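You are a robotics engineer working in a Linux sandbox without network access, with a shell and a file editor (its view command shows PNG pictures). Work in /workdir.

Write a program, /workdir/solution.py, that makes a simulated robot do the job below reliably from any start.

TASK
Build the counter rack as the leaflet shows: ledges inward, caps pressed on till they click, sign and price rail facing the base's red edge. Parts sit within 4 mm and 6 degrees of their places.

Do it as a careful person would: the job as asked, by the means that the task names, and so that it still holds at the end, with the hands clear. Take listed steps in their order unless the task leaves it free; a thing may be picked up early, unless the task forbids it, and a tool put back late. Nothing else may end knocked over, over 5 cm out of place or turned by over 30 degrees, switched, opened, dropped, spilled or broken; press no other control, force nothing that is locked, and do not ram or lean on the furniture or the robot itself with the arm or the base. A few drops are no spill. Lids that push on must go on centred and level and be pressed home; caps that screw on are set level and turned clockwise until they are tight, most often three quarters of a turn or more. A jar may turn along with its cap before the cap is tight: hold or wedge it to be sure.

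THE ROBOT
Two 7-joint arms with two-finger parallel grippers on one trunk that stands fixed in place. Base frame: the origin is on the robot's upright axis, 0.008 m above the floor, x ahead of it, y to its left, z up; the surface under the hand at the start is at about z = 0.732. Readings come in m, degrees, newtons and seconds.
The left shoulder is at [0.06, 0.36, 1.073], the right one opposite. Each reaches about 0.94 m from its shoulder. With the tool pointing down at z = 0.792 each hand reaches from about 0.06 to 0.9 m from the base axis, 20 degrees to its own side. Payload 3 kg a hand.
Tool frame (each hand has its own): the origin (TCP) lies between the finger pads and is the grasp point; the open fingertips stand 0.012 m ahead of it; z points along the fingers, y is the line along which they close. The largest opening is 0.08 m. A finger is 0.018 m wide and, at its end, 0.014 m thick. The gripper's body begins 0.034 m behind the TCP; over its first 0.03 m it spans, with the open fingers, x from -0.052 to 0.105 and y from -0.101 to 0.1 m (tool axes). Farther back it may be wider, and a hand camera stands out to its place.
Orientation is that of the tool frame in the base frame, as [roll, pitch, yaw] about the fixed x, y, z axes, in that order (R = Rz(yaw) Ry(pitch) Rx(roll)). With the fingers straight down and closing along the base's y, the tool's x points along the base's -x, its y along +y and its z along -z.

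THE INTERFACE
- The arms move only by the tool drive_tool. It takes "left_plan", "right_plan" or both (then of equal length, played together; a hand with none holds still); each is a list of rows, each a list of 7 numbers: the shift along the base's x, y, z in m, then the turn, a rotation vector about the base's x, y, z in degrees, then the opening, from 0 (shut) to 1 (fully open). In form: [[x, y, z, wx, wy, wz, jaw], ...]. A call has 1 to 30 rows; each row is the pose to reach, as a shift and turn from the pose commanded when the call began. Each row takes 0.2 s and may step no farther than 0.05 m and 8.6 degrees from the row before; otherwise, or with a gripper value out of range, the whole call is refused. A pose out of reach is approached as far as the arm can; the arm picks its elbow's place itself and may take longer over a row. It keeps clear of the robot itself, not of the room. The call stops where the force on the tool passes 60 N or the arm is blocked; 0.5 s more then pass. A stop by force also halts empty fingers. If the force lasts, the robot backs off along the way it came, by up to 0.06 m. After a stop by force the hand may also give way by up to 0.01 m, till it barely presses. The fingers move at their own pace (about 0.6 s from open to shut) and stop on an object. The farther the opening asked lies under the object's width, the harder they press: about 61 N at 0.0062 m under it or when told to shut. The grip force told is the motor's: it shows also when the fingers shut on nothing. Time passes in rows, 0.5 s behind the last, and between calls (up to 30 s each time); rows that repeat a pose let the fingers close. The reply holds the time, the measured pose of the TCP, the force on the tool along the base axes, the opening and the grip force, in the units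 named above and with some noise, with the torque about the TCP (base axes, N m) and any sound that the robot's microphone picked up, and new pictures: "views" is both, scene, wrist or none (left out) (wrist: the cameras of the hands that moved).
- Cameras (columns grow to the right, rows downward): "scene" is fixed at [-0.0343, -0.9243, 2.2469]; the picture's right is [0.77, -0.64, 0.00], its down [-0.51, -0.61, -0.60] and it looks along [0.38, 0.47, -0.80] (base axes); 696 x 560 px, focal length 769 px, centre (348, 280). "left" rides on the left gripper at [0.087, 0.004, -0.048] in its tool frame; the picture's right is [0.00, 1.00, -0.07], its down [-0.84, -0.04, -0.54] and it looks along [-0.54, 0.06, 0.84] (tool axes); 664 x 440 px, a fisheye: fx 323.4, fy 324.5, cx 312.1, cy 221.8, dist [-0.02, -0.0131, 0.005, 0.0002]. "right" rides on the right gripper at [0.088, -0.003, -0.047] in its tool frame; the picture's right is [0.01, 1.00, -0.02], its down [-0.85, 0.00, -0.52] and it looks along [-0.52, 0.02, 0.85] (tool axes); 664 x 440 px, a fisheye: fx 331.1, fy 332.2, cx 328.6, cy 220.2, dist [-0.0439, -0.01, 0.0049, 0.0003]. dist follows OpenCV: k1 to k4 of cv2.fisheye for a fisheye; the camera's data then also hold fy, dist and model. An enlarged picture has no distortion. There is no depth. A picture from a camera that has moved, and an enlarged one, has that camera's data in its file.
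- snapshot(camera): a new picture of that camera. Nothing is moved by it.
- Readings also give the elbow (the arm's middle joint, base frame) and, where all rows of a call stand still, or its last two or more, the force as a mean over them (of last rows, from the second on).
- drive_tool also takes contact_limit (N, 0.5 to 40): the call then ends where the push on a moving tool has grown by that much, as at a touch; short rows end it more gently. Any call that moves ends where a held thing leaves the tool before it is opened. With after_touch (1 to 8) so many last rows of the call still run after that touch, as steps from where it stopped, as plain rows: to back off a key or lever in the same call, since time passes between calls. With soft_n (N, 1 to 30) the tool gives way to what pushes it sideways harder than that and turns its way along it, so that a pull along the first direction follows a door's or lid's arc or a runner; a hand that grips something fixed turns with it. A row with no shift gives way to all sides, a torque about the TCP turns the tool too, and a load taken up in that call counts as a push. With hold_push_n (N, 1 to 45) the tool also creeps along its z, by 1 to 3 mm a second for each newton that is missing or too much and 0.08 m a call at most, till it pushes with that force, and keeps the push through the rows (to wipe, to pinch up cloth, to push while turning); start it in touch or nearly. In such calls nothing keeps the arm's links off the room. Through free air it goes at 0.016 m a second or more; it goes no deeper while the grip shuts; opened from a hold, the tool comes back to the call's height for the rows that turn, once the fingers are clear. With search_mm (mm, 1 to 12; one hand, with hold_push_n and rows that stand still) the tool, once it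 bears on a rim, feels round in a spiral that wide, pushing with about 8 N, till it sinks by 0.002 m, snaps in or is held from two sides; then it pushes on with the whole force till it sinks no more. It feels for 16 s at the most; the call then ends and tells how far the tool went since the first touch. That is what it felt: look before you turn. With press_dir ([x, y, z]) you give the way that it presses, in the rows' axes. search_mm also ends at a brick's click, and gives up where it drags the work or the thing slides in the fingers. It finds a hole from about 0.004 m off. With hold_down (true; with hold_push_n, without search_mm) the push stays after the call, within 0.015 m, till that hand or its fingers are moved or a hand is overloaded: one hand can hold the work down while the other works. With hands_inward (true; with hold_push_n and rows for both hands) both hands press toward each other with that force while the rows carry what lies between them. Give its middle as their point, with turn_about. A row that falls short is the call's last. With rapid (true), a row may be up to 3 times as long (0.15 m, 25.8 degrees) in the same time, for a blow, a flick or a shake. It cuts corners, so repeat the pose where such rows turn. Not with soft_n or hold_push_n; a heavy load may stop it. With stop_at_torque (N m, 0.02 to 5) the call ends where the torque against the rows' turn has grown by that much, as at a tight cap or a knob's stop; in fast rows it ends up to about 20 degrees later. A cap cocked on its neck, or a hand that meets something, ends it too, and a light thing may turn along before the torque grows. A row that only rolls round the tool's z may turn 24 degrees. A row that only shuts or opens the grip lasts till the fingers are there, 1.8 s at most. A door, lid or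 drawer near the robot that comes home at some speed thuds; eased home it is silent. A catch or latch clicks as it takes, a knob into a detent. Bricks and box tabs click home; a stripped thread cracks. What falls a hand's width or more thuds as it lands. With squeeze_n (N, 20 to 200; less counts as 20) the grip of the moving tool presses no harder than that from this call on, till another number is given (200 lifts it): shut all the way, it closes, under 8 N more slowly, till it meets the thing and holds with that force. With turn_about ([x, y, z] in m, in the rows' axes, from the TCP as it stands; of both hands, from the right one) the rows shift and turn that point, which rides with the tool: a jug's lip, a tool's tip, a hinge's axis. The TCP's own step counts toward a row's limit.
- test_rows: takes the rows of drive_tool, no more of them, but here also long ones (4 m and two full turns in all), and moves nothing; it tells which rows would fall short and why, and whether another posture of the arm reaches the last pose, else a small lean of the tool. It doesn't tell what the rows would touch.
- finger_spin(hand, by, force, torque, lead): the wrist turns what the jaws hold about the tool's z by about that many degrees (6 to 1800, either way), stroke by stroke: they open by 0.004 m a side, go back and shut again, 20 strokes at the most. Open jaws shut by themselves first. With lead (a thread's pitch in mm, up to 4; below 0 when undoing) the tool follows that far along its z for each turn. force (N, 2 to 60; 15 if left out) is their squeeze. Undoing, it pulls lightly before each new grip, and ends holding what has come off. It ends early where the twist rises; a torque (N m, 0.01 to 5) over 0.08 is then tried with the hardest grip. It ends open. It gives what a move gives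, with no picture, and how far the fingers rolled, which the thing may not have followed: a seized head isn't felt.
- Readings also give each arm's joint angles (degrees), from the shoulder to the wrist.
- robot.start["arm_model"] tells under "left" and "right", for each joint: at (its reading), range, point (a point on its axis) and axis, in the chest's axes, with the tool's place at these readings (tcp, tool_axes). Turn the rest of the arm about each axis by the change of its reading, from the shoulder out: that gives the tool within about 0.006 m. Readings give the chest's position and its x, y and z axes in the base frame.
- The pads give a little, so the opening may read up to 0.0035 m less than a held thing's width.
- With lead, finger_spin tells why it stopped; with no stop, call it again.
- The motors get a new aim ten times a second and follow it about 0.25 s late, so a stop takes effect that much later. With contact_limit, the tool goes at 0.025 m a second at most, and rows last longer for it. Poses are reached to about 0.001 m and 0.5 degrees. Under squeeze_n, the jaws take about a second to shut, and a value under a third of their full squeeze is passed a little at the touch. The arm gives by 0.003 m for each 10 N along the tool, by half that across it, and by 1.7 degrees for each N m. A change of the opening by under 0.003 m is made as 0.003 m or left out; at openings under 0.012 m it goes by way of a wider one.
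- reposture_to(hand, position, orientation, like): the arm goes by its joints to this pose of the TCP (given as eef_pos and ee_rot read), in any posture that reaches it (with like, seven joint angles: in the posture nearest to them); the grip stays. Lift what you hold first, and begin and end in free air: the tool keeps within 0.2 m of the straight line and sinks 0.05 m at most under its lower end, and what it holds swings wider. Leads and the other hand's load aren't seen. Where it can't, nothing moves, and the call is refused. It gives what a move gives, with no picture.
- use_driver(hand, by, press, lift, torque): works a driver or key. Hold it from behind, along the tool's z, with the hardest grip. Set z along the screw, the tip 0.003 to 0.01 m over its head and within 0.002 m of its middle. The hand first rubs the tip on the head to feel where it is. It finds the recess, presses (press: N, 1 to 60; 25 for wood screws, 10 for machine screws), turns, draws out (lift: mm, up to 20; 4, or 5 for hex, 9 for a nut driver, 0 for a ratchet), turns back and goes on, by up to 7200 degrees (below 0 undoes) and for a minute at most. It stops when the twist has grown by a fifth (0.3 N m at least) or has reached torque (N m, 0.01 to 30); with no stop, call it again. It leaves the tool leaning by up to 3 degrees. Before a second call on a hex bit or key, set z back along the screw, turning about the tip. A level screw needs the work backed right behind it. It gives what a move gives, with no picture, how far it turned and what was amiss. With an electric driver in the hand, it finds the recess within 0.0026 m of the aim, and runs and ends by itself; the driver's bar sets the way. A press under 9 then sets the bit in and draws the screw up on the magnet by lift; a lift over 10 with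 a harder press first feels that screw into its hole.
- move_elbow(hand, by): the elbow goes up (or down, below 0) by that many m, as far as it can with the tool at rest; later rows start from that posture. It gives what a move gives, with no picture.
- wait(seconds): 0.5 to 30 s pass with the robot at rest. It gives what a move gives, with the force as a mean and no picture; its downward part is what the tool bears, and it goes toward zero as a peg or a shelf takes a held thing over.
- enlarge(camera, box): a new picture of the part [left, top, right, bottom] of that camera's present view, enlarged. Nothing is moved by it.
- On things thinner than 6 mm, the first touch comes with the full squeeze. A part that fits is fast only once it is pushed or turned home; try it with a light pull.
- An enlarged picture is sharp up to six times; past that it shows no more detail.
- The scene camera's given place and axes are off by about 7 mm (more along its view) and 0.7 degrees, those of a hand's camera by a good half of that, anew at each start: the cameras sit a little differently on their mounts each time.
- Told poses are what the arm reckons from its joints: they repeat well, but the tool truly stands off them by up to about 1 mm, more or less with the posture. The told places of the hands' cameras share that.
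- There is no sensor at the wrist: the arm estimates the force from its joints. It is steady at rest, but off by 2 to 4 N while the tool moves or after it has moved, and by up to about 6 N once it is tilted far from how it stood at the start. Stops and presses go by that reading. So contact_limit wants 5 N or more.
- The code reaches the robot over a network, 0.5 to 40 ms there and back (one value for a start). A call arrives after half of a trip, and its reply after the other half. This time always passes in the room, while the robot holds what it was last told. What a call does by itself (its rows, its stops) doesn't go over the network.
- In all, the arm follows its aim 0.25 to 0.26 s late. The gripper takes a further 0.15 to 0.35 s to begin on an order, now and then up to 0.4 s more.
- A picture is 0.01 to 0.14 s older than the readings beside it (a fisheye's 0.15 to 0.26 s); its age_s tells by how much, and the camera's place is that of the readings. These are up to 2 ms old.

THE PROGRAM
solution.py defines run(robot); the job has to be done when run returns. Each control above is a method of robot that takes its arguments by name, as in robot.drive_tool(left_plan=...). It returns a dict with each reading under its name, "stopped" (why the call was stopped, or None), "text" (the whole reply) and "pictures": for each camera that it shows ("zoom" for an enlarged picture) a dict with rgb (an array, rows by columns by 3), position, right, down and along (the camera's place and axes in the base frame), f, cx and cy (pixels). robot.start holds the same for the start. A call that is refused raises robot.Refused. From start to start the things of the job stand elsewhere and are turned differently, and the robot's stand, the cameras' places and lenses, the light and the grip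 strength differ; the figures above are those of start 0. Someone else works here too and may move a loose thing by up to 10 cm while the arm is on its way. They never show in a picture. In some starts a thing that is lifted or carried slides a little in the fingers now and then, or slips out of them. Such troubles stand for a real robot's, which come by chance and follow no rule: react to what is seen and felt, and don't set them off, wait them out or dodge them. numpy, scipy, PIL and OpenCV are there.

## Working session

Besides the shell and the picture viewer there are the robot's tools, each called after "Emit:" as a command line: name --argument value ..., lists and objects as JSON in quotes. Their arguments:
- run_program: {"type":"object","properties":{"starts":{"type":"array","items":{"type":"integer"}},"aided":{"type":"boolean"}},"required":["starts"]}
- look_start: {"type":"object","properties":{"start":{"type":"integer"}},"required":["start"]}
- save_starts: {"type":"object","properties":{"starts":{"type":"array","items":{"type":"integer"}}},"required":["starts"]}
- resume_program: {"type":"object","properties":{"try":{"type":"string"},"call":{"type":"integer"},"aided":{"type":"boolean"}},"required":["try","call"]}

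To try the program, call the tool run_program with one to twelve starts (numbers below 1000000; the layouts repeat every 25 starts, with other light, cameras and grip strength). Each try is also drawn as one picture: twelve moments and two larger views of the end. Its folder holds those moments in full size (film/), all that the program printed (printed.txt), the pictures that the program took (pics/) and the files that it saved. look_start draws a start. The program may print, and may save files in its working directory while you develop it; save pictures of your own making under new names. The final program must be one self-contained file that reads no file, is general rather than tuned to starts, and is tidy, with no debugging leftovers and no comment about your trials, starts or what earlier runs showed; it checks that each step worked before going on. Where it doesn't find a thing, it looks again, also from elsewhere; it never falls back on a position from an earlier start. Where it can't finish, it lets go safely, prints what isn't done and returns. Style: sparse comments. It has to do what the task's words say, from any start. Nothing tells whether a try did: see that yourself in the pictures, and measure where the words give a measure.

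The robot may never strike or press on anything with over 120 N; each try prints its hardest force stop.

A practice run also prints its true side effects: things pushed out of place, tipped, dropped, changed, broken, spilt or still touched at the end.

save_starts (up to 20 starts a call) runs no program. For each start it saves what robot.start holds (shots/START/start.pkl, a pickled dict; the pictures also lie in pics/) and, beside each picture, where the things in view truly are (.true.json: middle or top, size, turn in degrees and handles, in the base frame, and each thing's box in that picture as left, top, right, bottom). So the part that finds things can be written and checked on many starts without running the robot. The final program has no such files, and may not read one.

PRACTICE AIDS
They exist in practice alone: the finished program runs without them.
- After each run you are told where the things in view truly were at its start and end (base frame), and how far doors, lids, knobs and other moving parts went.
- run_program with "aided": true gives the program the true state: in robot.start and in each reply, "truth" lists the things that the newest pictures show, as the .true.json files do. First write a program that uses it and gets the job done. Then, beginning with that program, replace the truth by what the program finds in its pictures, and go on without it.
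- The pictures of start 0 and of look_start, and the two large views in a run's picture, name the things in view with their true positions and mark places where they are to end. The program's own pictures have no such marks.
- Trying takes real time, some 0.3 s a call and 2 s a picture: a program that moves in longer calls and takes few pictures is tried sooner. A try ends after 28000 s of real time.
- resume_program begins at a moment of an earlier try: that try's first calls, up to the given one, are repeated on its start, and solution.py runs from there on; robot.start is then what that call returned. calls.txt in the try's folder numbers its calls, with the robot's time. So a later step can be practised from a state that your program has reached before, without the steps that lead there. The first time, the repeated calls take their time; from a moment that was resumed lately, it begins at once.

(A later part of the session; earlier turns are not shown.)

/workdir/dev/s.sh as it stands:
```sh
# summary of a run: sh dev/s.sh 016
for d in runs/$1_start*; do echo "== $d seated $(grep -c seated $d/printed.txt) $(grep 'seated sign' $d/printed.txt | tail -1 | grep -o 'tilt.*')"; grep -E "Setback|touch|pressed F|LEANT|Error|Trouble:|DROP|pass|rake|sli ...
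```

Emit:
run_program --starts '[19,20,21,22,23,24,214]'

```text
start 19: the program ran to its end; ended at 1598 s after 1080 calls; force stops 0; side effects: none; picture: runs/040_start19/film.png
truly, at the start (base frame, m): shelf board middle [0.674, 0.439, 0.762], turned 0.0 degrees; yellow header sign middle [0.946, 0.336, 0.793], turned 104.0 degrees; green price rail middle [0.901, 0.325, 0.774], turned 104.0 degrees; shelf board middle [0.713, 0.269, 0.762], turned -6.0 degrees; counter rack base middle [0.792, 0.013, 0.765], turned -91.0 degrees; long beam middle [0.638, 0.031, 0.757], turned -104.0 degrees; long beam middle [0.592, 0.05, 0.757], turned -103.0 degrees; short beam middle [0.813, -0.179, 0.757], turned -3.0 degrees; short beam middle [0.778, -0.226, 0.757], turned 3.0 degrees; short beam middle [0.775, -0.265, 0.757], turned 2.0 degrees; long beam middle [0.635, -0.304, 0.757], turned -82.0 degrees; long beam middle [0.588, -0.282, 0.757], turned -90.0 degrees; short beam middle [0.864, -0.328, 0.757], turned 23.0 degrees; rack post middle [0.814, -0.391, 0.838], turned 95.0 degrees; rack post middle [0.764, -0.396, 0.838], turned 2.0 degrees; rack post middle [0.828, -0.446, 0.838], turned 9.0 degrees
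truly, at the end (base frame, m): shelf board middle [0.649, -0.01, 0.905], turned 92.0 degrees; yellow header sign middle [0.714, -0.009, 0.929], turned -88.0 degrees; green price rail middle [0.585, -0.012, 0.91], turned -89.0 degrees; shelf board middle [0.65, -0.01, 0.821], turned -88.0 degrees; counter rack base middle [0.649, -0.01, 0.765], turned -88.0 degrees; long beam middle [0.59, -0.012, 0.813], turned -88.0 degrees; long beam middle [0.71, -0.008, 0.897], turned 92.0 degrees; short beam middle [0.653, -0.112, 0.897], turned 2.0 degrees; short beam middle [0.647, 0.092, 0.813], turned -178.0 degrees; short beam middle [0.653, -0.113, 0.813], turned 2.0 degrees; long beam middle [0.71, -0.009, 0.813], turned 92.0 degrees; long beam middle [0.59, -0.012, 0.897], turned -88.0 degrees; short beam middle [0.647, 0.092, 0.897], turned -178.0 degrees; rack post middle [0.592, -0.115, 0.838], turned 2.0 degrees; rack post middle [0.708, 0.095, 0.838], turned -178.0 degrees; rack post middle [0.586, 0.091, 0.838], turned -88.0 degrees
                                                                                                                                                                                                                                                                                                                                                                                                                                                                                                                                                                                                                                                                                                                                                                                                                                                                                                                                                                                                                                                                                                                                                                                                                                                                                                                                                                                                 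                                                                                                                                                                                                                                                                                                                                                                                                                                                                                                                                                                                                                                                                                                                                                                                                                                                                                                                                                                                                                                                                                                                                                                        
real 1636 cpu 153 mem 453

start 20: the program ran to its end; ended at 2013 s after 1268 calls; force stops 0; side effects: none; picture: runs/040_start20/film.png
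truly, at the start (base frame, m): shelf board middle [0.667, 0.487, 0.756], turned 11.0 degrees; yellow header sign middle [0.882, 0.346, 0.787], turned 80.0 degrees; green price rail middle [0.836, 0.354, 0.769], turned 80.0 degrees; shelf board middle [0.639, 0.324, 0.756], turned -6.0 degrees; counter rack base middle [0.768, 0.052, 0.759], turned -91.0 degrees; long beam middle [0.631, 0.041, 0.751], turned -89.0 degrees; long beam middle [0.583, -0.02, 0.751], turned -95.0 degrees; short beam middle [0.799, -0.122, 0.751], turned 12.0 degrees; short beam middle [0.803, -0.16, 0.751], turned 3.0 degrees; short beam middle [0.897, -0.2, 0.751], turned -8.0 degrees; long beam middle [0.689, -0.25, 0.751], turned -82.0 degrees; long beam middle [0.603, -0.258, 0.751], turned -83.0 degrees; short beam middle [0.89, -0.278, 0.751], turned -10.0 degrees; rack post middle [0.844, -0.325, 0.832], turned 85.0 degrees; rack post middle [0.793, -0.321, 0.832], turned -5.0 degrees; rack post middle [0.849, -0.382, 0.832], turned -5.0 degrees
truly, at the end (base frame, m): shelf board middle [0.674, -0.01, 0.815], turned 77.0 degrees; yellow header sign middle [0.736, -0.024, 0.922], turned -103.0 degrees; green price rail middle [0.612, 0.005, 0.904], turned -103.0 degrees; shelf board middle [0.674, -0.01, 0.899], turned -103.0 degrees; counter rack base middle [0.674, -0.01, 0.759], turned -103.0 degrees; long beam middle [0.733, -0.024, 0.807], turned 77.0 degrees; long beam middle [0.733, -0.023, 0.891], turned 77.0 degrees; short beam middle [0.651, -0.11, 0.807], turned -13.0 degrees; short beam middle [0.697, 0.09, 0.891], turned 167.0 degrees; short beam middle [0.697, 0.09, 0.807], turned 167.0 degrees; long beam middle [0.616, 0.004, 0.807], turned -103.0 degrees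; long beam middle [0.616, 0.003, 0.891], turned -103.0 degrees; short beam middle [0.651, -0.109, 0.891], turned -13.0 degrees; rack post middle [0.757, 0.077, 0.832], turned 167.0 degrees; rack post middle [0.711, -0.124, 0.832], turned 77.0 degrees; rack post middle [0.592, -0.097, 0.832], turned -13.0 degrees
                                                                                                                                                                                                                                                                                                                                                                                                                                                                                                                                                                                                                                                                                                                                                                                                                                                                                                                                                                                                                                                                                                                                                                                                                                                                                                                                                                                                                                                                                                                                                                                                                                                                                                                                                                                                                                                                                                                                                                                                                                                                                                                                                                     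                                                                                                                                                                                                                                                                                                                                                                                                    
real 2000 cpu 312 mem 434

start 21: the program ran to its end; ended at 1395 s after 1008 calls; force stops 0; side effects: none; picture: runs/040_start21/film.png
truly, at the start (base frame, m): shelf board middle [0.664, 0.471, 0.756], turned 12.0 degrees; yellow header sign middle [0.859, 0.295, 0.789], turned -78.0 degrees; green price rail middle [0.812, 0.285, 0.769], turned -78.0 degrees; shelf board middle [0.656, 0.258, 0.756], turned -11.0 degrees; counter rack base middle [0.739, 0.017, 0.76], turned -88.0 degrees; long beam middle [0.609, 0.032, 0.751], turned -97.0 degrees; long beam middle [0.558, -0.008, 0.751], turned -91.0 degrees; short beam middle [0.794, -0.148, 0.751], turned 0.0 degrees; short beam middle [0.757, -0.205, 0.751], turned 8.0 degrees; short beam middle [0.824, -0.25, 0.751], turned -6.0 degrees; long beam middle [0.636, -0.334, 0.751], turned -76.0 degrees; long beam middle [0.561, -0.267, 0.751], turned -78.0 degrees; short beam middle [0.819, -0.303, 0.751], turned -10.0 degrees; rack post middle [0.873, -0.358, 0.834], turned 100.0 degrees; rack post middle [0.822, -0.367, 0.834], turned 10.0 degrees; rack post middle [0.893, -0.413, 0.834], turned 10.0 degrees
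truly, at the end (base frame, m): shelf board middle [0.629, 0.015, 0.817], turned 92.0 degrees; yellow header sign middle [0.695, 0.018, 0.927], turned -88.0 degrees; green price rail middle [0.564, 0.013, 0.908], turned -88.0 degrees; shelf board middle [0.63, 0.015, 0.903], turned -88.0 degrees; counter rack base middle [0.629, 0.015, 0.76], turned -88.0 degrees; long beam middle [0.691, 0.018, 0.895], turned 92.0 degrees; long beam middle [0.568, 0.013, 0.895], turned -88.0 degrees; short beam middle [0.634, -0.09, 0.809], turned 2.0 degrees; short beam middle [0.627, 0.12, 0.809], turned -178.0 degrees; short beam middle [0.633, -0.09, 0.895], turned 2.0 degrees; long beam middle [0.568, 0.013, 0.809], turned -88.0 degrees; long beam middle [0.691, 0.016, 0.809], turned 92.0 degrees; short beam middle [0.627, 0.12, 0.895], turned -178.0 degrees; rack post middle [0.689, 0.123, 0.834], turned -178.0 degrees; rack post middle [0.571, -0.093, 0.834], turned 2.0 degrees; rack post middle [0.696, -0.089, 0.834], turned 92.0 degrees
                                                                                                                                                                                                                                                                                                                                                                                                                                                                                                                                                                                                                                                                                                                                                                                                                                                                                                                                                                                                                                                                                                                                                                                                                                                                                                                                                                                                       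                                                                                                                                                                                                                                                                                                                                                                                                                                                                                                                                                                                                                                                                                                                                                                                                                                                                                                                                                                                                                                                                                                                                                                  
real 1491 cpu 119 mem 451

start 22: the program ran to its end; ended at 1536 s after 1071 calls; force stops 0; side effects: none; picture: runs/040_start22/film.png
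truly, at the start (base frame, m): shelf board middle [0.593, 0.474, 0.749], turned 6.0 degrees; yellow header sign middle [0.823, 0.414, 0.781], turned 113.0 degrees; green price rail middle [0.778, 0.395, 0.762], turned 113.0 degrees; shelf board middle [0.644, 0.326, 0.749], turned -1.0 degrees; counter rack base middle [0.742, 0.093, 0.752], turned -79.0 degrees; long beam middle [0.589, 0.096, 0.743], turned -87.0 degrees; long beam middle [0.552, 0.057, 0.743], turned -87.0 degrees; short beam middle [0.831, -0.06, 0.743], turned 5.0 degrees; short beam middle [0.828, -0.121, 0.743], turned 3.0 degrees; short beam middle [0.857, -0.155, 0.743], turned 5.0 degrees; long beam middle [0.671, -0.254, 0.743], turned -77.0 degrees; long beam middle [0.613, -0.255, 0.743], turned -77.0 degrees; short beam middle [0.852, -0.207, 0.743], turned -7.0 degrees; rack post middle [0.904, -0.265, 0.827], turned 89.0 degrees; rack post middle [0.851, -0.264, 0.827], turned -1.0 degrees; rack post middle [0.913, -0.323, 0.827], turned -1.0 degrees
truly, at the end (base frame, m): shelf board middle [0.639, 0.004, 0.897], turned 101.0 degrees; yellow header sign middle [0.704, 0.016, 0.921], turned -79.0 degrees; green price rail middle [0.574, -0.007, 0.902], turned -79.0 degrees; shelf board middle [0.639, 0.004, 0.81], turned -80.0 degrees; counter rack base middle [0.639, 0.005, 0.752], turned -79.0 degrees; long beam middle [0.579, -0.007, 0.801], turned -79.0 degrees; long beam middle [0.579, -0.007, 0.889], turned -79.0 degrees; short beam middle [0.659, -0.099, 0.802], turned 10.0 degrees; short beam middle [0.621, 0.109, 0.802], turned -169.0 degrees; short beam middle [0.62, 0.109, 0.889], turned -169.0 degrees; long beam middle [0.701, 0.016, 0.801], turned 101.0 degrees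; long beam middle [0.701, 0.016, 0.889], turned 101.0 degrees; short beam middle [0.659, -0.099, 0.889], turned 11.0 degrees; rack post middle [0.682, 0.121, 0.827], turned -169.0 degrees; rack post middle [0.721, -0.089, 0.827], turned 101.0 degrees; rack post middle [0.558, 0.098, 0.827], turned -80.0 degrees
                                                                                                                                                                                                                                                                                                                                                                                                                                                                                                                                                                                                                                                                                                                                                                                                                                                                                                                                                                                                                                                                                                                                                                                                                                                                                                                                                                                                                                                                                                                                                                                                                                                                                                                                                                                                                                                                                                                                                                                                                                                                                                                                                                      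                                                                                                                                                                                                                                                                                                                                                                                                   
real 1623 cpu 147 mem 422

start 23: the program ran to its end; ended at 1844 s after 1211 calls; force stops 0; side effects: none; picture: runs/040_start23/film.png
truly, at the start (base frame, m): shelf board middle [0.613, 0.495, 0.759], turned -17.0 degrees; yellow header sign middle [0.865, 0.324, 0.791], turned -88.0 degrees; green price rail middle [0.817, 0.322, 0.772], turned -88.0 degrees; shelf board middle [0.637, 0.321, 0.759], turned -5.0 degrees; counter rack base middle [0.782, 0.051, 0.763], turned -84.0 degrees; long beam middle [0.63, 0.006, 0.754], turned -77.0 degrees; long beam middle [0.573, 0.03, 0.754], turned -92.0 degrees; short beam middle [0.861, -0.113, 0.754], turned 5.0 degrees; short beam middle [0.812, -0.159, 0.754], turned 14.0 degrees; short beam middle [0.821, -0.195, 0.754], turned 13.0 degrees; long beam middle [0.637, -0.227, 0.754], turned -85.0 degrees; long beam middle [0.583, -0.222, 0.754], turned -83.0 degrees; short beam middle [0.832, -0.266, 0.754], turned 4.0 degrees; rack post middle [0.871, -0.312, 0.837], turned 93.0 degrees; rack post middle [0.82, -0.32, 0.837], turned 9.0 degrees; rack post middle [0.889, -0.368, 0.837], turned 9.0 degrees
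truly, at the end (base frame, m): shelf board middle [0.643, -0.021, 0.905], turned -83.0 degrees; yellow header sign middle [0.708, -0.014, 0.929], turned -83.0 degrees; green price rail middle [0.578, -0.029, 0.91], turned -84.0 degrees; shelf board middle [0.644, -0.021, 0.819], turned -83.0 degrees; counter rack base middle [0.643, -0.022, 0.763], turned -83.0 degrees; long beam middle [0.704, -0.014, 0.811], turned 97.0 degrees; long beam middle [0.704, -0.015, 0.897], turned 97.0 degrees; short beam middle [0.632, 0.082, 0.811], turned -174.0 degrees; short beam middle [0.655, -0.125, 0.811], turned 6.0 degrees; short beam middle [0.656, -0.125, 0.897], turned 7.0 degrees; long beam middle [0.583, -0.028, 0.811], turned -83.0 degrees; long beam middle [0.583, -0.029, 0.897], turned -83.0 degrees; short beam middle [0.631, 0.082, 0.897], turned -173.0 degrees; rack post middle [0.693, 0.089, 0.837], turned -173.0 degrees; rack post middle [0.57, 0.075, 0.837], turned -83.0 degrees; rack post middle [0.717, -0.119, 0.837], turned 97.0 degrees
                                                                                                                                                                                                                                                                                                                                                                                                                                                                                                                                                                                                                                                                                                                                                                                                                                                                                                                                                                                                                                                                                                                                                                                                                                                                                                                                                                                        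                                                                                                                                                                                                                                                                                                                                                                                                                                                                                                                                                                                                                                                                                                                                                                                                                                                                                                                                                                                                                                                                                                                                                                                 
real 1975 cpu 311 mem 465

start 24: the program ran to its end; ended at 1624 s after 1092 calls; force stops 0; side effects: none; picture: runs/040_start24/film.png
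truly, at the start (base frame, m): shelf board middle [0.657, 0.379, 0.759], turned -1.0 degrees; yellow header sign middle [0.962, 0.292, 0.792], turned -84.0 degrees; green price rail middle [0.914, 0.287, 0.772], turned 96.0 degrees; shelf board middle [0.697, 0.206, 0.759], turned 7.0 degrees; counter rack base middle [0.753, -0.019, 0.763], turned -79.0 degrees; long beam middle [0.609, -0.065, 0.754], turned -79.0 degrees; long beam middle [0.557, 0.035, 0.754], turned -88.0 degrees; short beam middle [0.8, -0.193, 0.754], turned -4.0 degrees; short beam middle [0.799, -0.236, 0.754], turned -5.0 degrees; short beam middle [0.808, -0.278, 0.754], turned -12.0 degrees; long beam middle [0.609, -0.306, 0.754], turned -89.0 degrees; long beam middle [0.563, -0.296, 0.754], turned -90.0 degrees; short beam middle [0.767, -0.32, 0.754], turned -11.0 degrees; rack post middle [0.884, -0.399, 0.837], turned 75.0 degrees; rack post middle [0.834, -0.385, 0.837], turned -15.0 degrees; rack post middle [0.879, -0.457, 0.837], turned -15.0 degrees
truly, at the end (base frame, m): shelf board middle [0.655, -0.02, 0.82], turned -80.0 degrees; yellow header sign middle [0.719, -0.008, 0.93], turned -80.0 degrees; green price rail middle [0.591, -0.032, 0.911], turned -80.0 degrees; shelf board middle [0.656, -0.02, 0.906], turned -80.0 degrees; counter rack base middle [0.655, -0.02, 0.763], turned -80.0 degrees; long beam middle [0.595, -0.031, 0.898], turned -80.0 degrees; long beam middle [0.716, -0.009, 0.898], turned 100.0 degrees; short beam middle [0.675, -0.123, 0.898], turned 10.0 degrees; short beam middle [0.637, 0.083, 0.812], turned -170.0 degrees; short beam middle [0.637, 0.083, 0.898], turned -169.0 degrees; long beam middle [0.595, -0.032, 0.812], turned -80.0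 degrees; long beam middle [0.716, -0.008, 0.812], turned 100.0 degrees; short beam middle [0.675, -0.123, 0.812], turned 10.0 degrees; rack post middle [0.698, 0.095, 0.837], turned -170.0 degrees; rack post middle [0.613, -0.135, 0.837], turned 10.0 degrees; rack post middle [0.575, 0.073, 0.837], turned -80.0 degrees
                                                                                                                                                                                                                                                                                                                                                                                                                                                                                                                                                                                                                                                                                                                                                                                                                                                                                                                                                                                                                                                                                                                                                                                                                                                                                                                                                                                                                                                                                                                                                                                                                                                                                                                                                                                                                                                                                                                                                                                                                                                                                                                                                              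                                                                                                                                                                                                                                                                                                                                                                                                           
real 1675 cpu 163 mem 418

start 214: the program ran to its end; ended at 1656 s after 1136 calls; force stops 0; side effects: none; picture: runs/040_start214/film.png
truly, at the start (base frame, m): shelf board middle [0.62, 0.502, 0.751], turned 20.0 degrees; yellow header sign middle [0.863, 0.39, 0.784], turned -99.0 degrees; green price rail middle [0.814, 0.398, 0.764], turned -99.0 degrees; shelf board middle [0.632, 0.331, 0.751], turned 8.0 degrees; counter rack base middle [0.79, 0.101, 0.754], turned -83.0 degrees; long beam middle [0.65, 0.05, 0.745], turned -84.0 degrees; long beam middle [0.566, 0.086, 0.745], turned -98.0 degrees; short beam middle [0.793, -0.072, 0.745], turned 13.0 degrees; short beam middle [0.814, -0.112, 0.745], turned 13.0 degrees; short beam middle [0.834, -0.167, 0.745], turned 0.0 degrees; long beam middle [0.67, -0.177, 0.745], turned -76.0 degrees; long beam middle [0.608, -0.229, 0.745], turned -67.0 degrees; short beam middle [0.801, -0.219, 0.745], turned 6.0 degrees; rack post middle [0.912, -0.266, 0.832], turned 80.0 degrees; rack post middle [0.858, -0.257, 0.832], turned -10.0 degrees; rack post middle [0.911, -0.327, 0.832], turned -10.0 degrees
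truly, at the end (base frame, m): shelf board middle [0.629, 0.031, 0.813], turned 97.0 degrees; yellow header sign middle [0.697, 0.039, 0.929], turned -83.0 degrees; green price rail middle [0.561, 0.022, 0.909], turned -84.0 degrees; shelf board middle [0.63, 0.031, 0.904], turned 97.0 degrees; counter rack base middle [0.629, 0.03, 0.754], turned -83.0 degrees; long beam middle [0.693, 0.038, 0.895], turned 97.0 degrees; long beam middle [0.566, 0.023, 0.805], turned -83.0 degrees; short beam middle [0.642, -0.078, 0.805], turned 7.0 degrees; short beam middle [0.617, 0.139, 0.805], turned -173.0 degrees; short beam middle [0.642, -0.078, 0.895], turned 7.0 degrees; long beam middle [0.693, 0.038, 0.805], turned 97.0 degrees; long beam middle [0.566, 0.023, 0.895], turned -83.0 degrees; short beam middle [0.617, 0.139, 0.895], turned -173.0 degrees; rack post middle [0.682, 0.147, 0.832], turned -173.0 degrees; rack post middle [0.707, -0.071, 0.832], turned 97.0 degrees; rack post middle [0.552, 0.132, 0.832], turned -83.0 degrees
                                                                                                                                                                                                                                                                                                                                                                                                                                                                                                                                                                                                                                                                                                                                                                                                                                                                                                                                                                                                                                                                                                                                                                                                                                                                                                                                                                                                   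                                                                                                                                                                                                                                                                                                                                                                                                                                                                                                                                                                                                                                                                                                                                                                                                                                                                                                                                                                                                                                                                                                                                                                      
real 1702 cpu 160 mem 452
```

```bash
cd /workdir; W=120 sh dev/s.sh 040 25
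```

```text
== runs/040_start19 seated 41 tilt 3.7
[92/24]    slid 0.79 0.95 [0.15]
[150/32] Setback: a base is not where it was
[268/51]    slid 0.81 0.92 [0.14 0.1 ]
[815/170]    slid 0.69 0.86 [-0.    0.42]
[895/186] rake price rail [-34.19  -8.47   0.  ] [0.92 0.33 0.79] [ 0.49  0.12 -0.87] [-0.84 -0.21 -0.5 ] 1.0
[972/200] rake price rail [-14.59  -4.17   0.  ] [0.9  0.32 0.79] [ 0.48  0.14 -0.87] [0.83 0.24 0.5 ] 1.0
[1008/205]    slid 0.73 0.9 [0.12 0.21]
[1080/217] The rack is built.
== runs/040_start20 seated 63 tilt 3.7
[198/38] Setback: a base is not where it was
[477/98] Setback: a long beam slipped out of the fingers
[550/117] Setback: a long beam stands otherwise than it seemed
[582/123] pass [0.64 0.24 1.07] [-0.2   0.78 -0.6 ] [-0.21 -0.75 -0.62] [-2.39  0.   19.68]
[804/168] Setback: a long beam is not where it was
[860/181] pass [ 0.64 -0.24  0.94] [-0.21  0.8  -0.56] [-0.02 -0.59 -0.81] [56.16  0.   20.1 ]
[965/199]    slid 0.58 0.76 [0.13 0.22]
[1268/258] The rack is built.
== runs/040_start21 seated 35 tilt 3.7
[1008/205] The rack is built.
== runs/040_start214 seated 48 tilt 3.8
[306/54]    slid 0.67 0.79 [-0.13  0.28]
[679/134] Setback: a long beam is not where it was
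[946/185]    slid 0.72 0.83 [-0.03  0.31]
[978/190]    slid 0.73 0.84 [-0.03  0.22]
[1136/221] The rack is built.
== runs/040_start22 seated 45 tilt 3.6
[461/89]    slid 0.83 0.96 [ 0.16 -0.  ]
[599/120]    slid 0.77 0.91 [0.08 0.26]
[618/123] Setback: a short beam stands otherwise than it seemed
[1071/212] The rack is built.
== runs/040_start23 seated 58 tilt 3.5
[318/62]    slid 0.73 0.88 [0.12 0.16]
[377/76] Setback: a short beam slipped out of the fingers
[441/89] pass [ 0.64 -0.24  1.07] [ 0.23  0.7  -0.67] [ 0.19 -0.57 -0.8 ] [33.44  0.   27.72]
[985/192] Setback: a sign slipped out of the fingers
[1024/203] rake sign [ 0. 40.  0.] [0.76 0.12 0.76] [-0.32 -0.56 -0.77] [-0.38 -0.66  0.64] 5.7
[1024/203] Setback: the left arm has no clear way
[1037/207] rake base [  6.56 -59.64  -0.  ] [0.62 0.18 0.76] [ 0.08 -0.77 -0.63] [ 0.07 -0.63  0.78] 0.0
[1050/209] rake sign [ 0. 70.  0.] [0.76 0.11 0.76] [-0.   -0.64 -0.77] [-0.   -0.77  0.64] 4.8
[1073/213] pass [0.64 0.24 0.94] [ 0.22 -0.81 -0.55] [-0.14  0.6  -0.79] [ 0.    0.   60.35]
[1211/236] The rack is built.
== runs/040_start24 seated 59 tilt 3.9
[298/63]    slid 0.5 0.91 [0.33 0.54]
[298/63] Setback: the lower right beam has shifted in the fingers
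[671/145] Setback: a board slipped out of the fingers
[889/191] rake price rail [-36.77  -3.76   0.  ] [0.93 0.29 0.79] [ 0.5   0.05 -0.87] [0.86 0.09 0.5 ] 1.0
[944/201] Setback: a price rail is not where it was
[991/212] rake price rail [-23.9   -3.42   0.  ] [0.92 0.28 0.79] [ 0.49  0.07 -0.87] [-0.86 -0.12 -0.5 ] 1.0
[1092/229] The rack is built.
```

View /workdir/runs/040_start20/film.png

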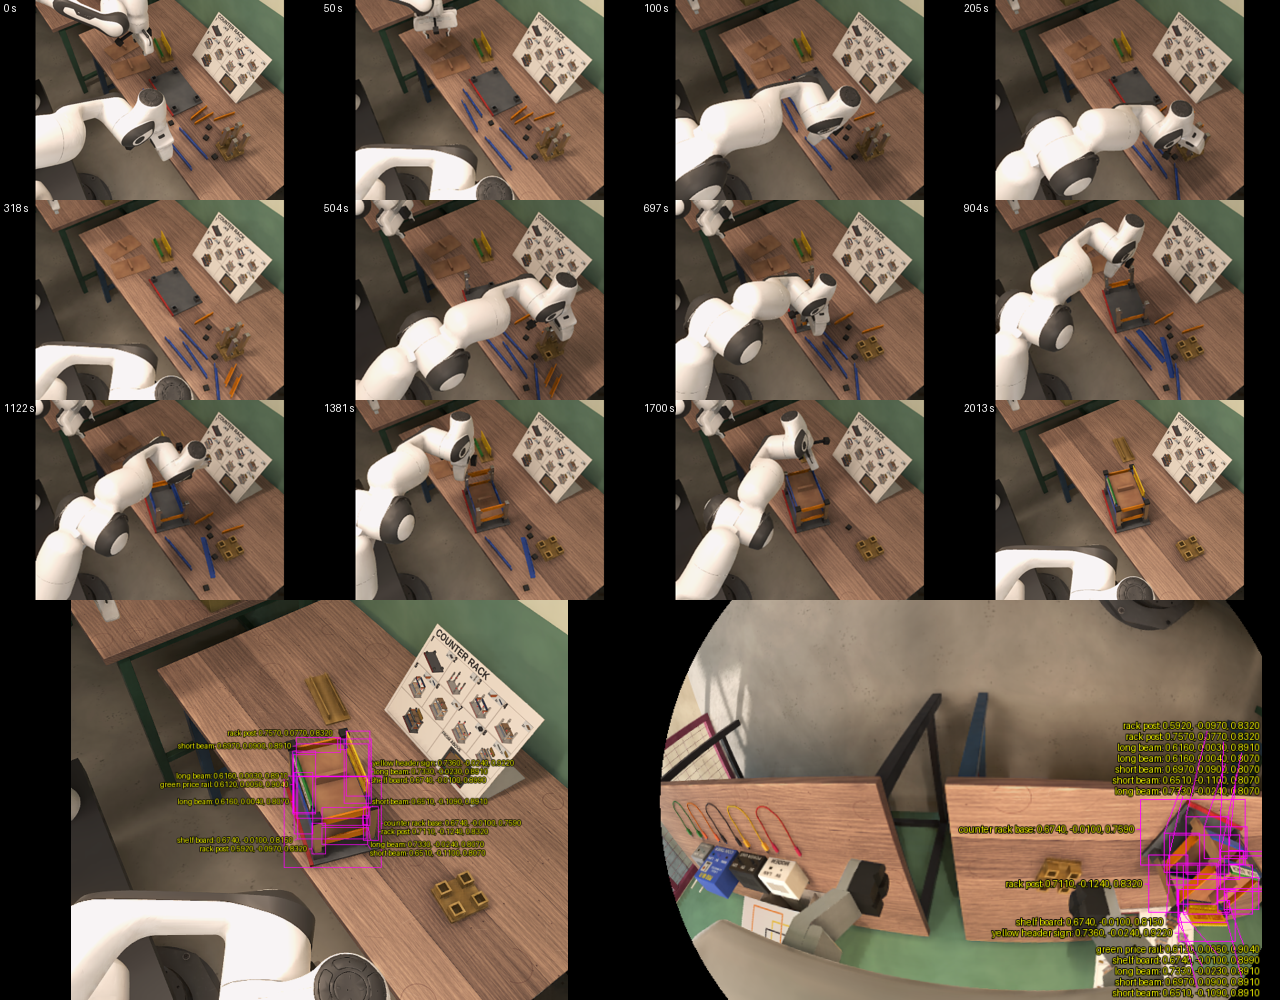

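Emit:
run_program --starts '[300,301,302,303,304,305,306]'

```text
start 300: the program ran to its end; ended at 1712 s after 1147 calls; force stops 0; side effects: none; picture: runs/041_start300/film.png
truly, at the start (base frame, m): shelf board middle [0.717, 0.345, 0.75], turned -8.0 degrees; yellow header sign middle [0.902, 0.229, 0.784], turned -94.0 degrees; green price rail middle [0.852, 0.232, 0.764], turned -94.0 degrees; shelf board middle [0.695, 0.176, 0.75], turned -7.0 degrees; counter rack base middle [0.756, -0.057, 0.753], turned -96.0 degrees; long beam middle [0.618, -0.079, 0.744], turned -103.0 degrees; long beam middle [0.547, -0.064, 0.744], turned -100.0 degrees; short beam middle [0.756, -0.252, 0.744], turned -1.0 degrees; short beam middle [0.753, -0.307, 0.744], turned -9.0 degrees; short beam middle [0.741, -0.345, 0.744], turned -2.0 degrees; long beam middle [0.58, -0.377, 0.744], turned -114.0 degrees; long beam middle [0.532, -0.3, 0.744], turned -100.0 degrees; short beam middle [0.734, -0.407, 0.744], turned -35.0 degrees; rack post middle [0.755, -0.493, 0.831], turned 83.0 degrees; rack post middle [0.701, -0.486, 0.831], turned -7.0 degrees; rack post middle [0.757, -0.554, 0.831], turned -7.0 degrees
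truly, at the end (base frame, m): shelf board middle [0.65, -0.054, 0.813], turned -96.0 degrees; yellow header sign middle [0.718, -0.062, 0.928], turned -96.0 degrees; green price rail middle [0.581, -0.049, 0.908], turned -96.0 degrees; shelf board middle [0.651, -0.055, 0.903], turned -96.0 degrees; counter rack base middle [0.65, -0.055, 0.753], turned -96.0 degrees; long beam middle [0.714, -0.062, 0.804], turned 84.0 degrees; long beam middle [0.714, -0.061, 0.895], turned 84.0 degrees; short beam middle [0.661, 0.054, 0.804], turned 174.0 degrees; short beam middle [0.64, -0.163, 0.895], turned -6.0 degrees; short beam middle [0.639, -0.164, 0.804], turned -6.0 degrees; long beam middle [0.586, -0.048, 0.804], turned -96.0 degrees; long beam middle [0.586, -0.048, 0.895], turned -96.0 degrees; short beam middle [0.661, 0.054, 0.895], turned 174.0 degrees; rack post middle [0.596, 0.062, 0.831], turned -96.0 degrees; rack post middle [0.574, -0.158, 0.831], turned -6.0 degrees; rack post middle [0.726, 0.048, 0.831], turned 174.0 degrees
                                                                                                                                                                                                                                                                                                                                                                                                                                                                                                                                                                                                                                                                                                                                                                                                                                                                                                                                                                                                                                                                                                                                                                                                                                                                                                                                                                                          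                                                                                                                                                                                                                                                                                                                                                                                                                                                                                                                                                                                                                                                                                                                                                                                                                                                                                                                                                                                                                                                                                                                                                                               
real 1686 cpu 187 mem 406

start 301: the program ran to its end; ended at 3586 s after 1638 calls; force stops 0; side effects: none; picture: runs/041_start301/film.png
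truly, at the start (base frame, m): shelf board middle [0.671, 0.491, 0.763], turned 7.0 degrees; yellow header sign middle [0.936, 0.374, 0.796], turned 70.0 degrees; green price rail middle [0.89, 0.391, 0.777], turned 70.0 degrees; shelf board middle [0.641, 0.312, 0.763], turned 6.0 degrees; counter rack base middle [0.756, 0.088, 0.767], turned -68.0 degrees; long beam middle [0.624, 0.005, 0.758], turned -85.0 degrees; long beam middle [0.556, 0.02, 0.758], turned -85.0 degrees; short beam middle [0.815, -0.075, 0.758], turned 9.0 degrees; short beam middle [0.805, -0.118, 0.758], turned 2.0 degrees; short beam middle [0.823, -0.171, 0.758], turned 5.0 degrees; long beam middle [0.661, -0.244, 0.758], turned -93.0 degrees; long beam middle [0.606, -0.217, 0.758], turned -77.0 degrees; short beam middle [0.83, -0.216, 0.758], turned 23.0 degrees; rack post middle [0.846, -0.262, 0.843], turned 117.0 degrees; rack post middle [0.799, -0.286, 0.843], turned 27.0 degrees; rack post middle [0.881, -0.311, 0.843], turned 27.0 degrees
truly, at the end (base frame, m): shelf board middle [0.671, 0.491, 0.763], turned 7.0 degrees; yellow header sign middle [0.936, 0.374, 0.796], turned 70.0 degrees; green price rail middle [0.89, 0.391, 0.777], turned 70.0 degrees; shelf board middle [0.641, 0.312, 0.763], turned 6.0 degrees; counter rack base middle [0.663, -0.035, 0.767], turned -68.0 degrees; long beam middle [0.686, -0.375, 0.758], turned -180.0 degrees; long beam middle [0.686, -0.415, 0.758], turned -180.0 degrees; short beam middle [0.654, -0.535, 0.758], turned -180.0 degrees; short beam middle [0.733, -0.452, 0.758], turned 0.0 degrees; short beam middle [0.673, -0.281, 0.758], turned 74.0 degrees; long beam middle [0.694, -0.496, 0.758], turned -180.0 degrees; long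 beam middle [0.606, -0.217, 0.758], turned -77.0 degrees; short beam middle [0.83, -0.216, 0.758], turned 23.0 degrees; rack post middle [0.682, 0.089, 0.843], turned -158.0 degrees; rack post middle [0.564, 0.041, 0.843], turned -68.0 degrees; rack post middle [0.763, -0.111, 0.843], turned 112.0 degrees
                                                                                                                                                                                                                                                                                                                                                                                                                                                                                                                                                                                                                                                                                                                                                                                                                                                                                                                                                                                                                                                                                                                                                                                                                                                                                                                                                                                                                                                                                                                                                                                                                                                                                                                                                                                                                                                                                                                                                                                                                                                                                                                                                                            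                                                                                                                                                                                                                                                                                                                                                                                            
real 4328 cpu 1721 mem 708

start 302: the program ran to its end; ended at 1766 s after 1227 calls; force stops 0; side effects: none; picture: runs/041_start302/film.png
truly, at the start (base frame, m): shelf board middle [0.624, 0.457, 0.753], turned -9.0 degrees; yellow header sign middle [0.882, 0.363, 0.785], turned 57.0 degrees; green price rail middle [0.841, 0.389, 0.766], turned 57.0 degrees; shelf board middle [0.655, 0.269, 0.753], turned 5.0 degrees; counter rack base middle [0.752, 0.038, 0.756], turned -76.0 degrees; long beam middle [0.626, 0.003, 0.748], turned -78.0 degrees; long beam middle [0.556, 0.076, 0.748], turned -93.0 degrees; short beam middle [0.81, -0.122, 0.748], turned -2.0 degrees; short beam middle [0.786, -0.167, 0.748], turned 7.0 degrees; short beam middle [0.827, -0.221, 0.748], turned 7.0 degrees; long beam middle [0.619, -0.276, 0.748], turned -95.0 degrees; long beam middle [0.579, -0.251, 0.748], turned -91.0 degrees; short beam middle [0.801, -0.275, 0.748], turned 15.0 degrees; rack post middle [0.882, -0.322, 0.831], turned 89.0 degrees; rack post middle [0.83, -0.321, 0.831], turned -1.0 degrees; rack post middle [0.891, -0.38, 0.831], turned -4.0 degrees
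truly, at the end (base frame, m): shelf board middle [0.649, -0.002, 0.9], turned -77.0 degrees; yellow header sign middle [0.712, 0.012, 0.924], turned -77.0 degrees; green price rail middle [0.585, -0.017, 0.904], turned -77.0 degrees; shelf board middle [0.649, -0.002, 0.813], turned 103.0 degrees; counter rack base middle [0.649, -0.001, 0.756], turned -77.0 degrees; long beam middle [0.709, 0.012, 0.805], turned 103.0 degrees; long beam middle [0.589, -0.016, 0.805], turned -77.0 degrees; short beam middle [0.673, -0.104, 0.805], turned 13.0 degrees; short beam middle [0.625, 0.1, 0.805], turned -167.0 degrees; short beam middle [0.673, -0.104, 0.892], turned 13.0 degrees; long beam middle [0.708, 0.012, 0.892], turned 103.0 degrees; long beam middle [0.589, -0.016, 0.892], turned -77.0 degrees; short beam middle [0.625, 0.1, 0.892], turned -167.0 degrees; rack post middle [0.685, 0.115, 0.831], turned -167.0 degrees; rack post middle [0.564, 0.087, 0.831], turned -77.0 degrees; rack post middle [0.734, -0.09, 0.831], turned 103.0 degrees
                                                                                                                                                                                                                                                                                                                                                                                                                                                                                                                                                                                                                                                                                                                                                                                                                                                                                                                                                                                                                                                                                                                                                                                                                                                                                                                                                                                           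                                                                                                                                                                                                                                                                                                                                                                                                                                                                                                                                                                                                                                                                                                                                                                                                                                                                                                                                                                                                                                                                                                                                                                              
real 1739 cpu 161 mem 462

start 303: the program ran to its end; ended at 1537 s after 1061 calls; force stops 0; side effects: none; picture: runs/041_start303/film.png
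truly, at the start (base frame, m): shelf board middle [0.66, 0.443, 0.754], turned 2.0 degrees; yellow header sign middle [0.875, 0.351, 0.787], turned -89.0 degrees; green price rail middle [0.826, 0.351, 0.767], turned -89.0 degrees; shelf board middle [0.672, 0.264, 0.754], turned 1.0 degrees; counter rack base middle [0.776, 0.047, 0.758], turned -90.0 degrees; long beam middle [0.582, 0.039, 0.749], turned -88.0 degrees; long beam middle [0.629, 0.053, 0.749], turned -91.0 degrees; short beam middle [0.817, -0.123, 0.749], turned -11.0 degrees; short beam middle [0.789, -0.193, 0.749], turned -4.0 degrees; short beam middle [0.817, -0.242, 0.749], turned -15.0 degrees; long beam middle [0.608, -0.228, 0.749], turned -91.0 degrees; long beam middle [0.564, -0.192, 0.749], turned -88.0 degrees; short beam middle [0.769, -0.297, 0.749], turned -4.0 degrees; rack post middle [0.846, -0.368, 0.834], turned 74.0 degrees; rack post middle [0.795, -0.353, 0.834], turned -16.0 degrees; rack post middle [0.839, -0.427, 0.834], turned -16.0 degrees
truly, at the end (base frame, m): shelf board middle [0.633, 0.029, 0.816], turned 91.0 degrees; yellow header sign middle [0.7, 0.029, 0.929], turned -89.0 degrees; green price rail middle [0.565, 0.03, 0.909], turned -89.0 degrees; shelf board middle [0.632, 0.029, 0.904], turned 91.0 degrees; counter rack base middle [0.632, 0.029, 0.758], turned -89.0 degrees; long beam middle [0.57, 0.028, 0.896], turned -89.0 degrees; long beam middle [0.57, 0.029, 0.808], turned -89.0 degrees; short beam middle [0.634, -0.078, 0.808], turned 1.0 degrees; short beam middle [0.634, -0.078, 0.896], turned 1.0 degrees; short beam middle [0.632, 0.136, 0.896], turned -179.0 degrees; long beam middle [0.696, 0.029, 0.896], turned 91.0 degrees; long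 beam middle [0.696, 0.029, 0.808], turned 91.0 degrees; short beam middle [0.632, 0.136, 0.808], turned -179.0 degrees; rack post middle [0.695, 0.138, 0.834], turned -179.0 degrees; rack post middle [0.698, -0.078, 0.834], turned 91.0 degrees; rack post middle [0.57, -0.08, 0.834], turned 1.0 degrees
                                                                                                                                                                                                                                                                                                                                                                                                                                                                                                                                                                                                                                                                                                                                                                                                                                                                                                                                                                                                                                                                                                                                                                                                                                                                                                                                                                                                                                                                                                                                                                                                                                                                                                                                                                                                                                                                                                                                                                                                                                                                                                                                                                                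                                                                                                                                                                                                                                                                                                                                                                                         
real 1578 cpu 159 mem 416

start 304: the program ran to its end; ended at 1435 s after 1022 calls; force stops 0; side effects: none; picture: runs/041_start304/film.png
truly, at the start (base frame, m): shelf board middle [0.655, 0.434, 0.754], turned -3.0 degrees; yellow header sign middle [0.865, 0.342, 0.788], turned -91.0 degrees; green price rail middle [0.814, 0.343, 0.768], turned -91.0 degrees; shelf board middle [0.658, 0.274, 0.754], turned 6.0 degrees; counter rack base middle [0.761, 0.046, 0.757], turned -85.0 degrees; long beam middle [0.627, 0.077, 0.748], turned -81.0 degrees; long beam middle [0.566, 0.087, 0.748], turned -80.0 degrees; short beam middle [0.79, -0.135, 0.748], turned -4.0 degrees; short beam middle [0.819, -0.173, 0.748], turned 2.0 degrees; short beam middle [0.81, -0.21, 0.748], turned 2.0 degrees; long beam middle [0.644, -0.293, 0.748], turned -90.0 degrees; long beam middle [0.582, -0.295, 0.748], turned -99.0 degrees; short beam middle [0.848, -0.253, 0.748], turned 4.0 degrees; rack post middle [0.89, -0.324, 0.836], turned 92.0 degrees; rack post middle [0.835, -0.326, 0.836], turned 2.0 degrees; rack post middle [0.903, -0.384, 0.836], turned 2.0 degrees
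truly, at the end (base frame, m): shelf board middle [0.645, 0.001, 0.908], turned -85.0 degrees; yellow header sign middle [0.713, 0.008, 0.934], turned -85.0 degrees; green price rail middle [0.576, -0.005, 0.913], turned -85.0 degrees; shelf board middle [0.644, 0.001, 0.817], turned 95.0 degrees; counter rack base middle [0.645, 0.001, 0.757], turned -85.0 degrees; long beam middle [0.581, -0.005, 0.809], turned -85.0 degrees; long beam middle [0.71, 0.007, 0.9], turned 95.0 degrees; short beam middle [0.637, 0.111, 0.809], turned -175.0 degrees; short beam middle [0.636, 0.111, 0.9], turned -175.0 degrees; short beam middle [0.654, -0.109, 0.809], turned 5.0 degrees; long beam middle [0.581, -0.005, 0.9], turned -85.0 degrees; long beam middle [0.71, 0.007, 0.809], turned 95.0 degrees; short beam middle [0.655, -0.109, 0.9], turned 5.0 degrees; rack post middle [0.701, 0.118, 0.836], turned -175.0 degrees; rack post middle [0.589, -0.115, 0.836], turned 5.0 degrees; rack post middle [0.72, -0.104, 0.836], turned 95.0 degrees
                                                                                                                                                                                                                                                                                                                                                                                                                                                                                                                                                                                                                                                                                                                                                                                                                                                                                                                                                                                                                                                                                                                                                                                                                                                                                                                                                                                                         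                                                                                                                                                                                                                                                                                                                                                                                                                                                                                                                                                                                                                                                                                                                                                                                                                                                                                                                                                                                                                                                                                                                                                                
real 1464 cpu 139 mem 414

start 305: the program ran to its end; ended at 1404 s after 980 calls; force stops 0; side effects: none; picture: runs/041_start305/film.png
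truly, at the start (base frame, m): shelf board middle [0.639, 0.488, 0.766], turned -7.0 degrees; yellow header sign middle [0.85, 0.403, 0.8], turned 97.0 degrees; green price rail middle [0.799, 0.396, 0.78], turned 97.0 degrees; shelf board middle [0.659, 0.297, 0.766], turned 5.0 degrees; counter rack base middle [0.805, 0.086, 0.77], turned -83.0 degrees; long beam middle [0.62, 0.013, 0.76], turned -98.0 degrees; long beam middle [0.56, 0.014, 0.76], turned -87.0 degrees; short beam middle [0.842, -0.097, 0.76], turned -1.0 degrees; short beam middle [0.832, -0.149, 0.76], turned 9.0 degrees; short beam middle [0.851, -0.19, 0.76], turned 17.0 degrees; long beam middle [0.673, -0.216, 0.76], turned -84.0 degrees; long beam middle [0.596, -0.219, 0.76], turned -93.0 degrees; short beam middle [0.862, -0.243, 0.76], turned 11.0 degrees; rack post middle [0.845, -0.334, 0.848], turned 114.0 degrees; rack post middle [0.795, -0.356, 0.848], turned 24.0 degrees; rack post middle [0.88, -0.385, 0.848], turned 24.0 degrees
truly, at the end (base frame, m): shelf board middle [0.639, 0.051, 0.83], turned -84.0 degrees; yellow header sign middle [0.708, 0.059, 0.947], turned -83.0 degrees; green price rail middle [0.57, 0.042, 0.926], turned -83.0 degrees; shelf board middle [0.64, 0.05, 0.921], turned 96.0 degrees; counter rack base middle [0.639, 0.05, 0.77], turned -83.0 degrees; long beam middle [0.704, 0.057, 0.821], turned 97.0 degrees; long beam middle [0.704, 0.058, 0.913], turned 97.0 degrees; short beam middle [0.627, 0.16, 0.821], turned -173.0 degrees; short beam middle [0.652, -0.06, 0.821], turned 7.0 degrees; short beam middle [0.627, 0.16, 0.913], turned -174.0 degrees; long beam middle [0.575, 0.042, 0.821], turned -83.0 degrees; long beam middle [0.575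, 0.042, 0.913], turned -83.0 degrees; short beam middle [0.652, -0.06, 0.913], turned 7.0 degrees; rack post middle [0.692, 0.169, 0.848], turned -173.0 degrees; rack post middle [0.587, -0.069, 0.848], turned 7.0 degrees; rack post middle [0.718, -0.053, 0.848], turned 97.0 degrees
                                                                                                                                                                                                                                                                                                                                                                                                                                                                                                                                                                                                                                                                                                                                                                                                                                                                                                                                                                                                                                                                                                                                                                                                                                                                                                                                                                                                                                                                                                                                                                                                                                                                                                                                                                                                                                                                                                                                                                                                                                                                                                                                                                                                   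                                                                                                                                                                                                                                                                                                                                                                      
real 1420 cpu 134 mem 408

start 306: the program ran to its end; ended at 2266 s after 1452 calls; force stops 0; side effects: none; picture: runs/041_start306/film.png
truly, at the start (base frame, m): shelf board middle [0.648, 0.441, 0.759], turned 9.0 degrees; yellow header sign middle [0.856, 0.337, 0.792], turned 94.0 degrees; green price rail middle [0.807, 0.333, 0.772], turned -86.0 degrees; shelf board middle [0.665, 0.275, 0.759], turned 2.0 degrees; counter rack base middle [0.749, 0.031, 0.762], turned -82.0 degrees; long beam middle [0.617, 0.008, 0.753], turned -87.0 degrees; long beam middle [0.565, 0.086, 0.753], turned -93.0 degrees; short beam middle [0.877, -0.131, 0.753], turned -6.0 degrees; short beam middle [0.82, -0.182, 0.753], turned 13.0 degrees; short beam middle [0.856, -0.22, 0.753], turned 3.0 degrees; long beam middle [0.655, -0.221, 0.753], turned -87.0 degrees; long beam middle [0.59, -0.285, 0.753], turned -101.0 degrees; short beam middle [0.821, -0.277, 0.753], turned 6.0 degrees; rack post middle [0.832, -0.343, 0.839], turned 86.0 degrees; rack post middle [0.779, -0.339, 0.839], turned -4.0 degrees; rack post middle [0.837, -0.403, 0.839], turned 0.0 degrees
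truly, at the end (base frame, m): shelf board middle [0.645, 0.0, 0.909], turned -82.0 degrees; yellow header sign middle [0.711, 0.009, 0.934], turned -82.0 degrees; green price rail middle [0.578, -0.01, 0.914], turned -82.0 degrees; shelf board middle [0.645, 0.0, 0.82], turned 98.0 degrees; counter rack base middle [0.645, 0.0, 0.762], turned -82.0 degrees; long beam middle [0.582, -0.009, 0.812], turned -82.0 degrees; long beam middle [0.708, 0.009, 0.812], turned 98.0 degrees; short beam middle [0.63, 0.106, 0.901], turned -172.0 degrees; short beam middle [0.63, 0.107, 0.812], turned -172.0 degrees; short beam middle [0.661, -0.106, 0.812], turned 8.0 degrees; long beam middle [0.707, 0.008, 0.901], turned 98.0 degrees; long beam middle [0.583, -0.008, 0.901], turned -82.0 degrees; short beam middle [0.66, -0.106, 0.901], turned 8.0 degrees; rack post middle [0.723, -0.098, 0.839], turned 98.0 degrees; rack post middle [0.597, -0.116, 0.839], turned 8.0 degrees; rack post middle [0.567, 0.099, 0.839], turned -82.0 degrees
                                                                                                                                                                                                                                                                                                                                                                                                                                                                                                                                                                                                                                                                                                                                                                                                                                                                                                                                                                                                                                                                                                                                                                                                                                                                                                                                                                                                          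                                                                                                                                                                                                                                                                                                                                                                                                                                                                                                                                                                                                                                                                                                                                                                                                                                                                                                                                                                                                                                                                                                                                                               
real 2203 cpu 318 mem 418
```

```bash
cd /workdir && sed -i 's/|slid|/|/' dev/s.sh; W=100 sh dev/s.sh 041 25; df -h . | tail -1; du -sh runs
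```

```text
== runs/041_start300 seated 50 tilt 3.6
[257/46] Setback: a post slipped out of the fingers
[926/188] rake price rail [-32.12   2.15  -0.  ] [0.86 0.23 0.78] [ 0.34 -0.02 -0.94] [ 0.94 -0.06  
[942/190] Setback: a price rail is not where it was
[1024/209] Setback: a price rail is not where it was
[1147/235] The rack is built.
== runs/041_start301 seated 4 
[1638/303] Not done: lower right beam, lower left beam, lower rear beam, lower front beam, lower boa
== runs/041_start302 seated 55 tilt 4.3
[420/77]    touch 1 0 [-0.2 -0.1 -0.3] [ 1.42 -7.11  0.28]
[443/83]    touch 1 -1.5 [ 0.6 -0.8  0.3] [ 1.61 -6.91  0.21]
[445/83] Setback: the lower right beam does not go in
[672/134] Setback: the fingers missed a short beam
[724/146] Setback: the fingers missed a short beam
[1227/242] The rack is built.
== runs/041_start303 seated 45 tilt 3.3
[859/172] Setback: a cap slipped out of the fingers
[1061/213] The rack is built.
== runs/041_start304 seated 38 tilt 3.6
[1022/205] The rack is built.
== runs/041_start305 seated 32 tilt 3.9
[980/200] The rack is built.
== runs/041_start306 seated 86 tilt 3.9
[105/26] Setback: a long beam slipped out of the fingers
[495/95] Setback: the lower right beam has shifted in the fingers
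[566/111] Setback: a long beam is not where it was
[629/124] pass [ 0.64 -0.24  1.07] [-0.36  0.56 -0.75] [ 0.12 -0.77 -0.62] [-20.13   0.    19.85]
[803/155] Setback: a short beam slipped out of the fingers
[950/188] Setback: a long beam slipped out of the fingers
[1004/201] pass [ 0.64 -0.24  0.94] [-0.46  0.64 -0.62] [-0.03 -0.72 -0.7 ] [59.07  0.   20.78]
[1056/210] Setback: a board slipped out of the fingers
[1294/257] Setback: a sign slipped out of the fingers
[1452/290] The rack is built.
/dev/vda        252G   21G   61G  26% /
19G	runs
```

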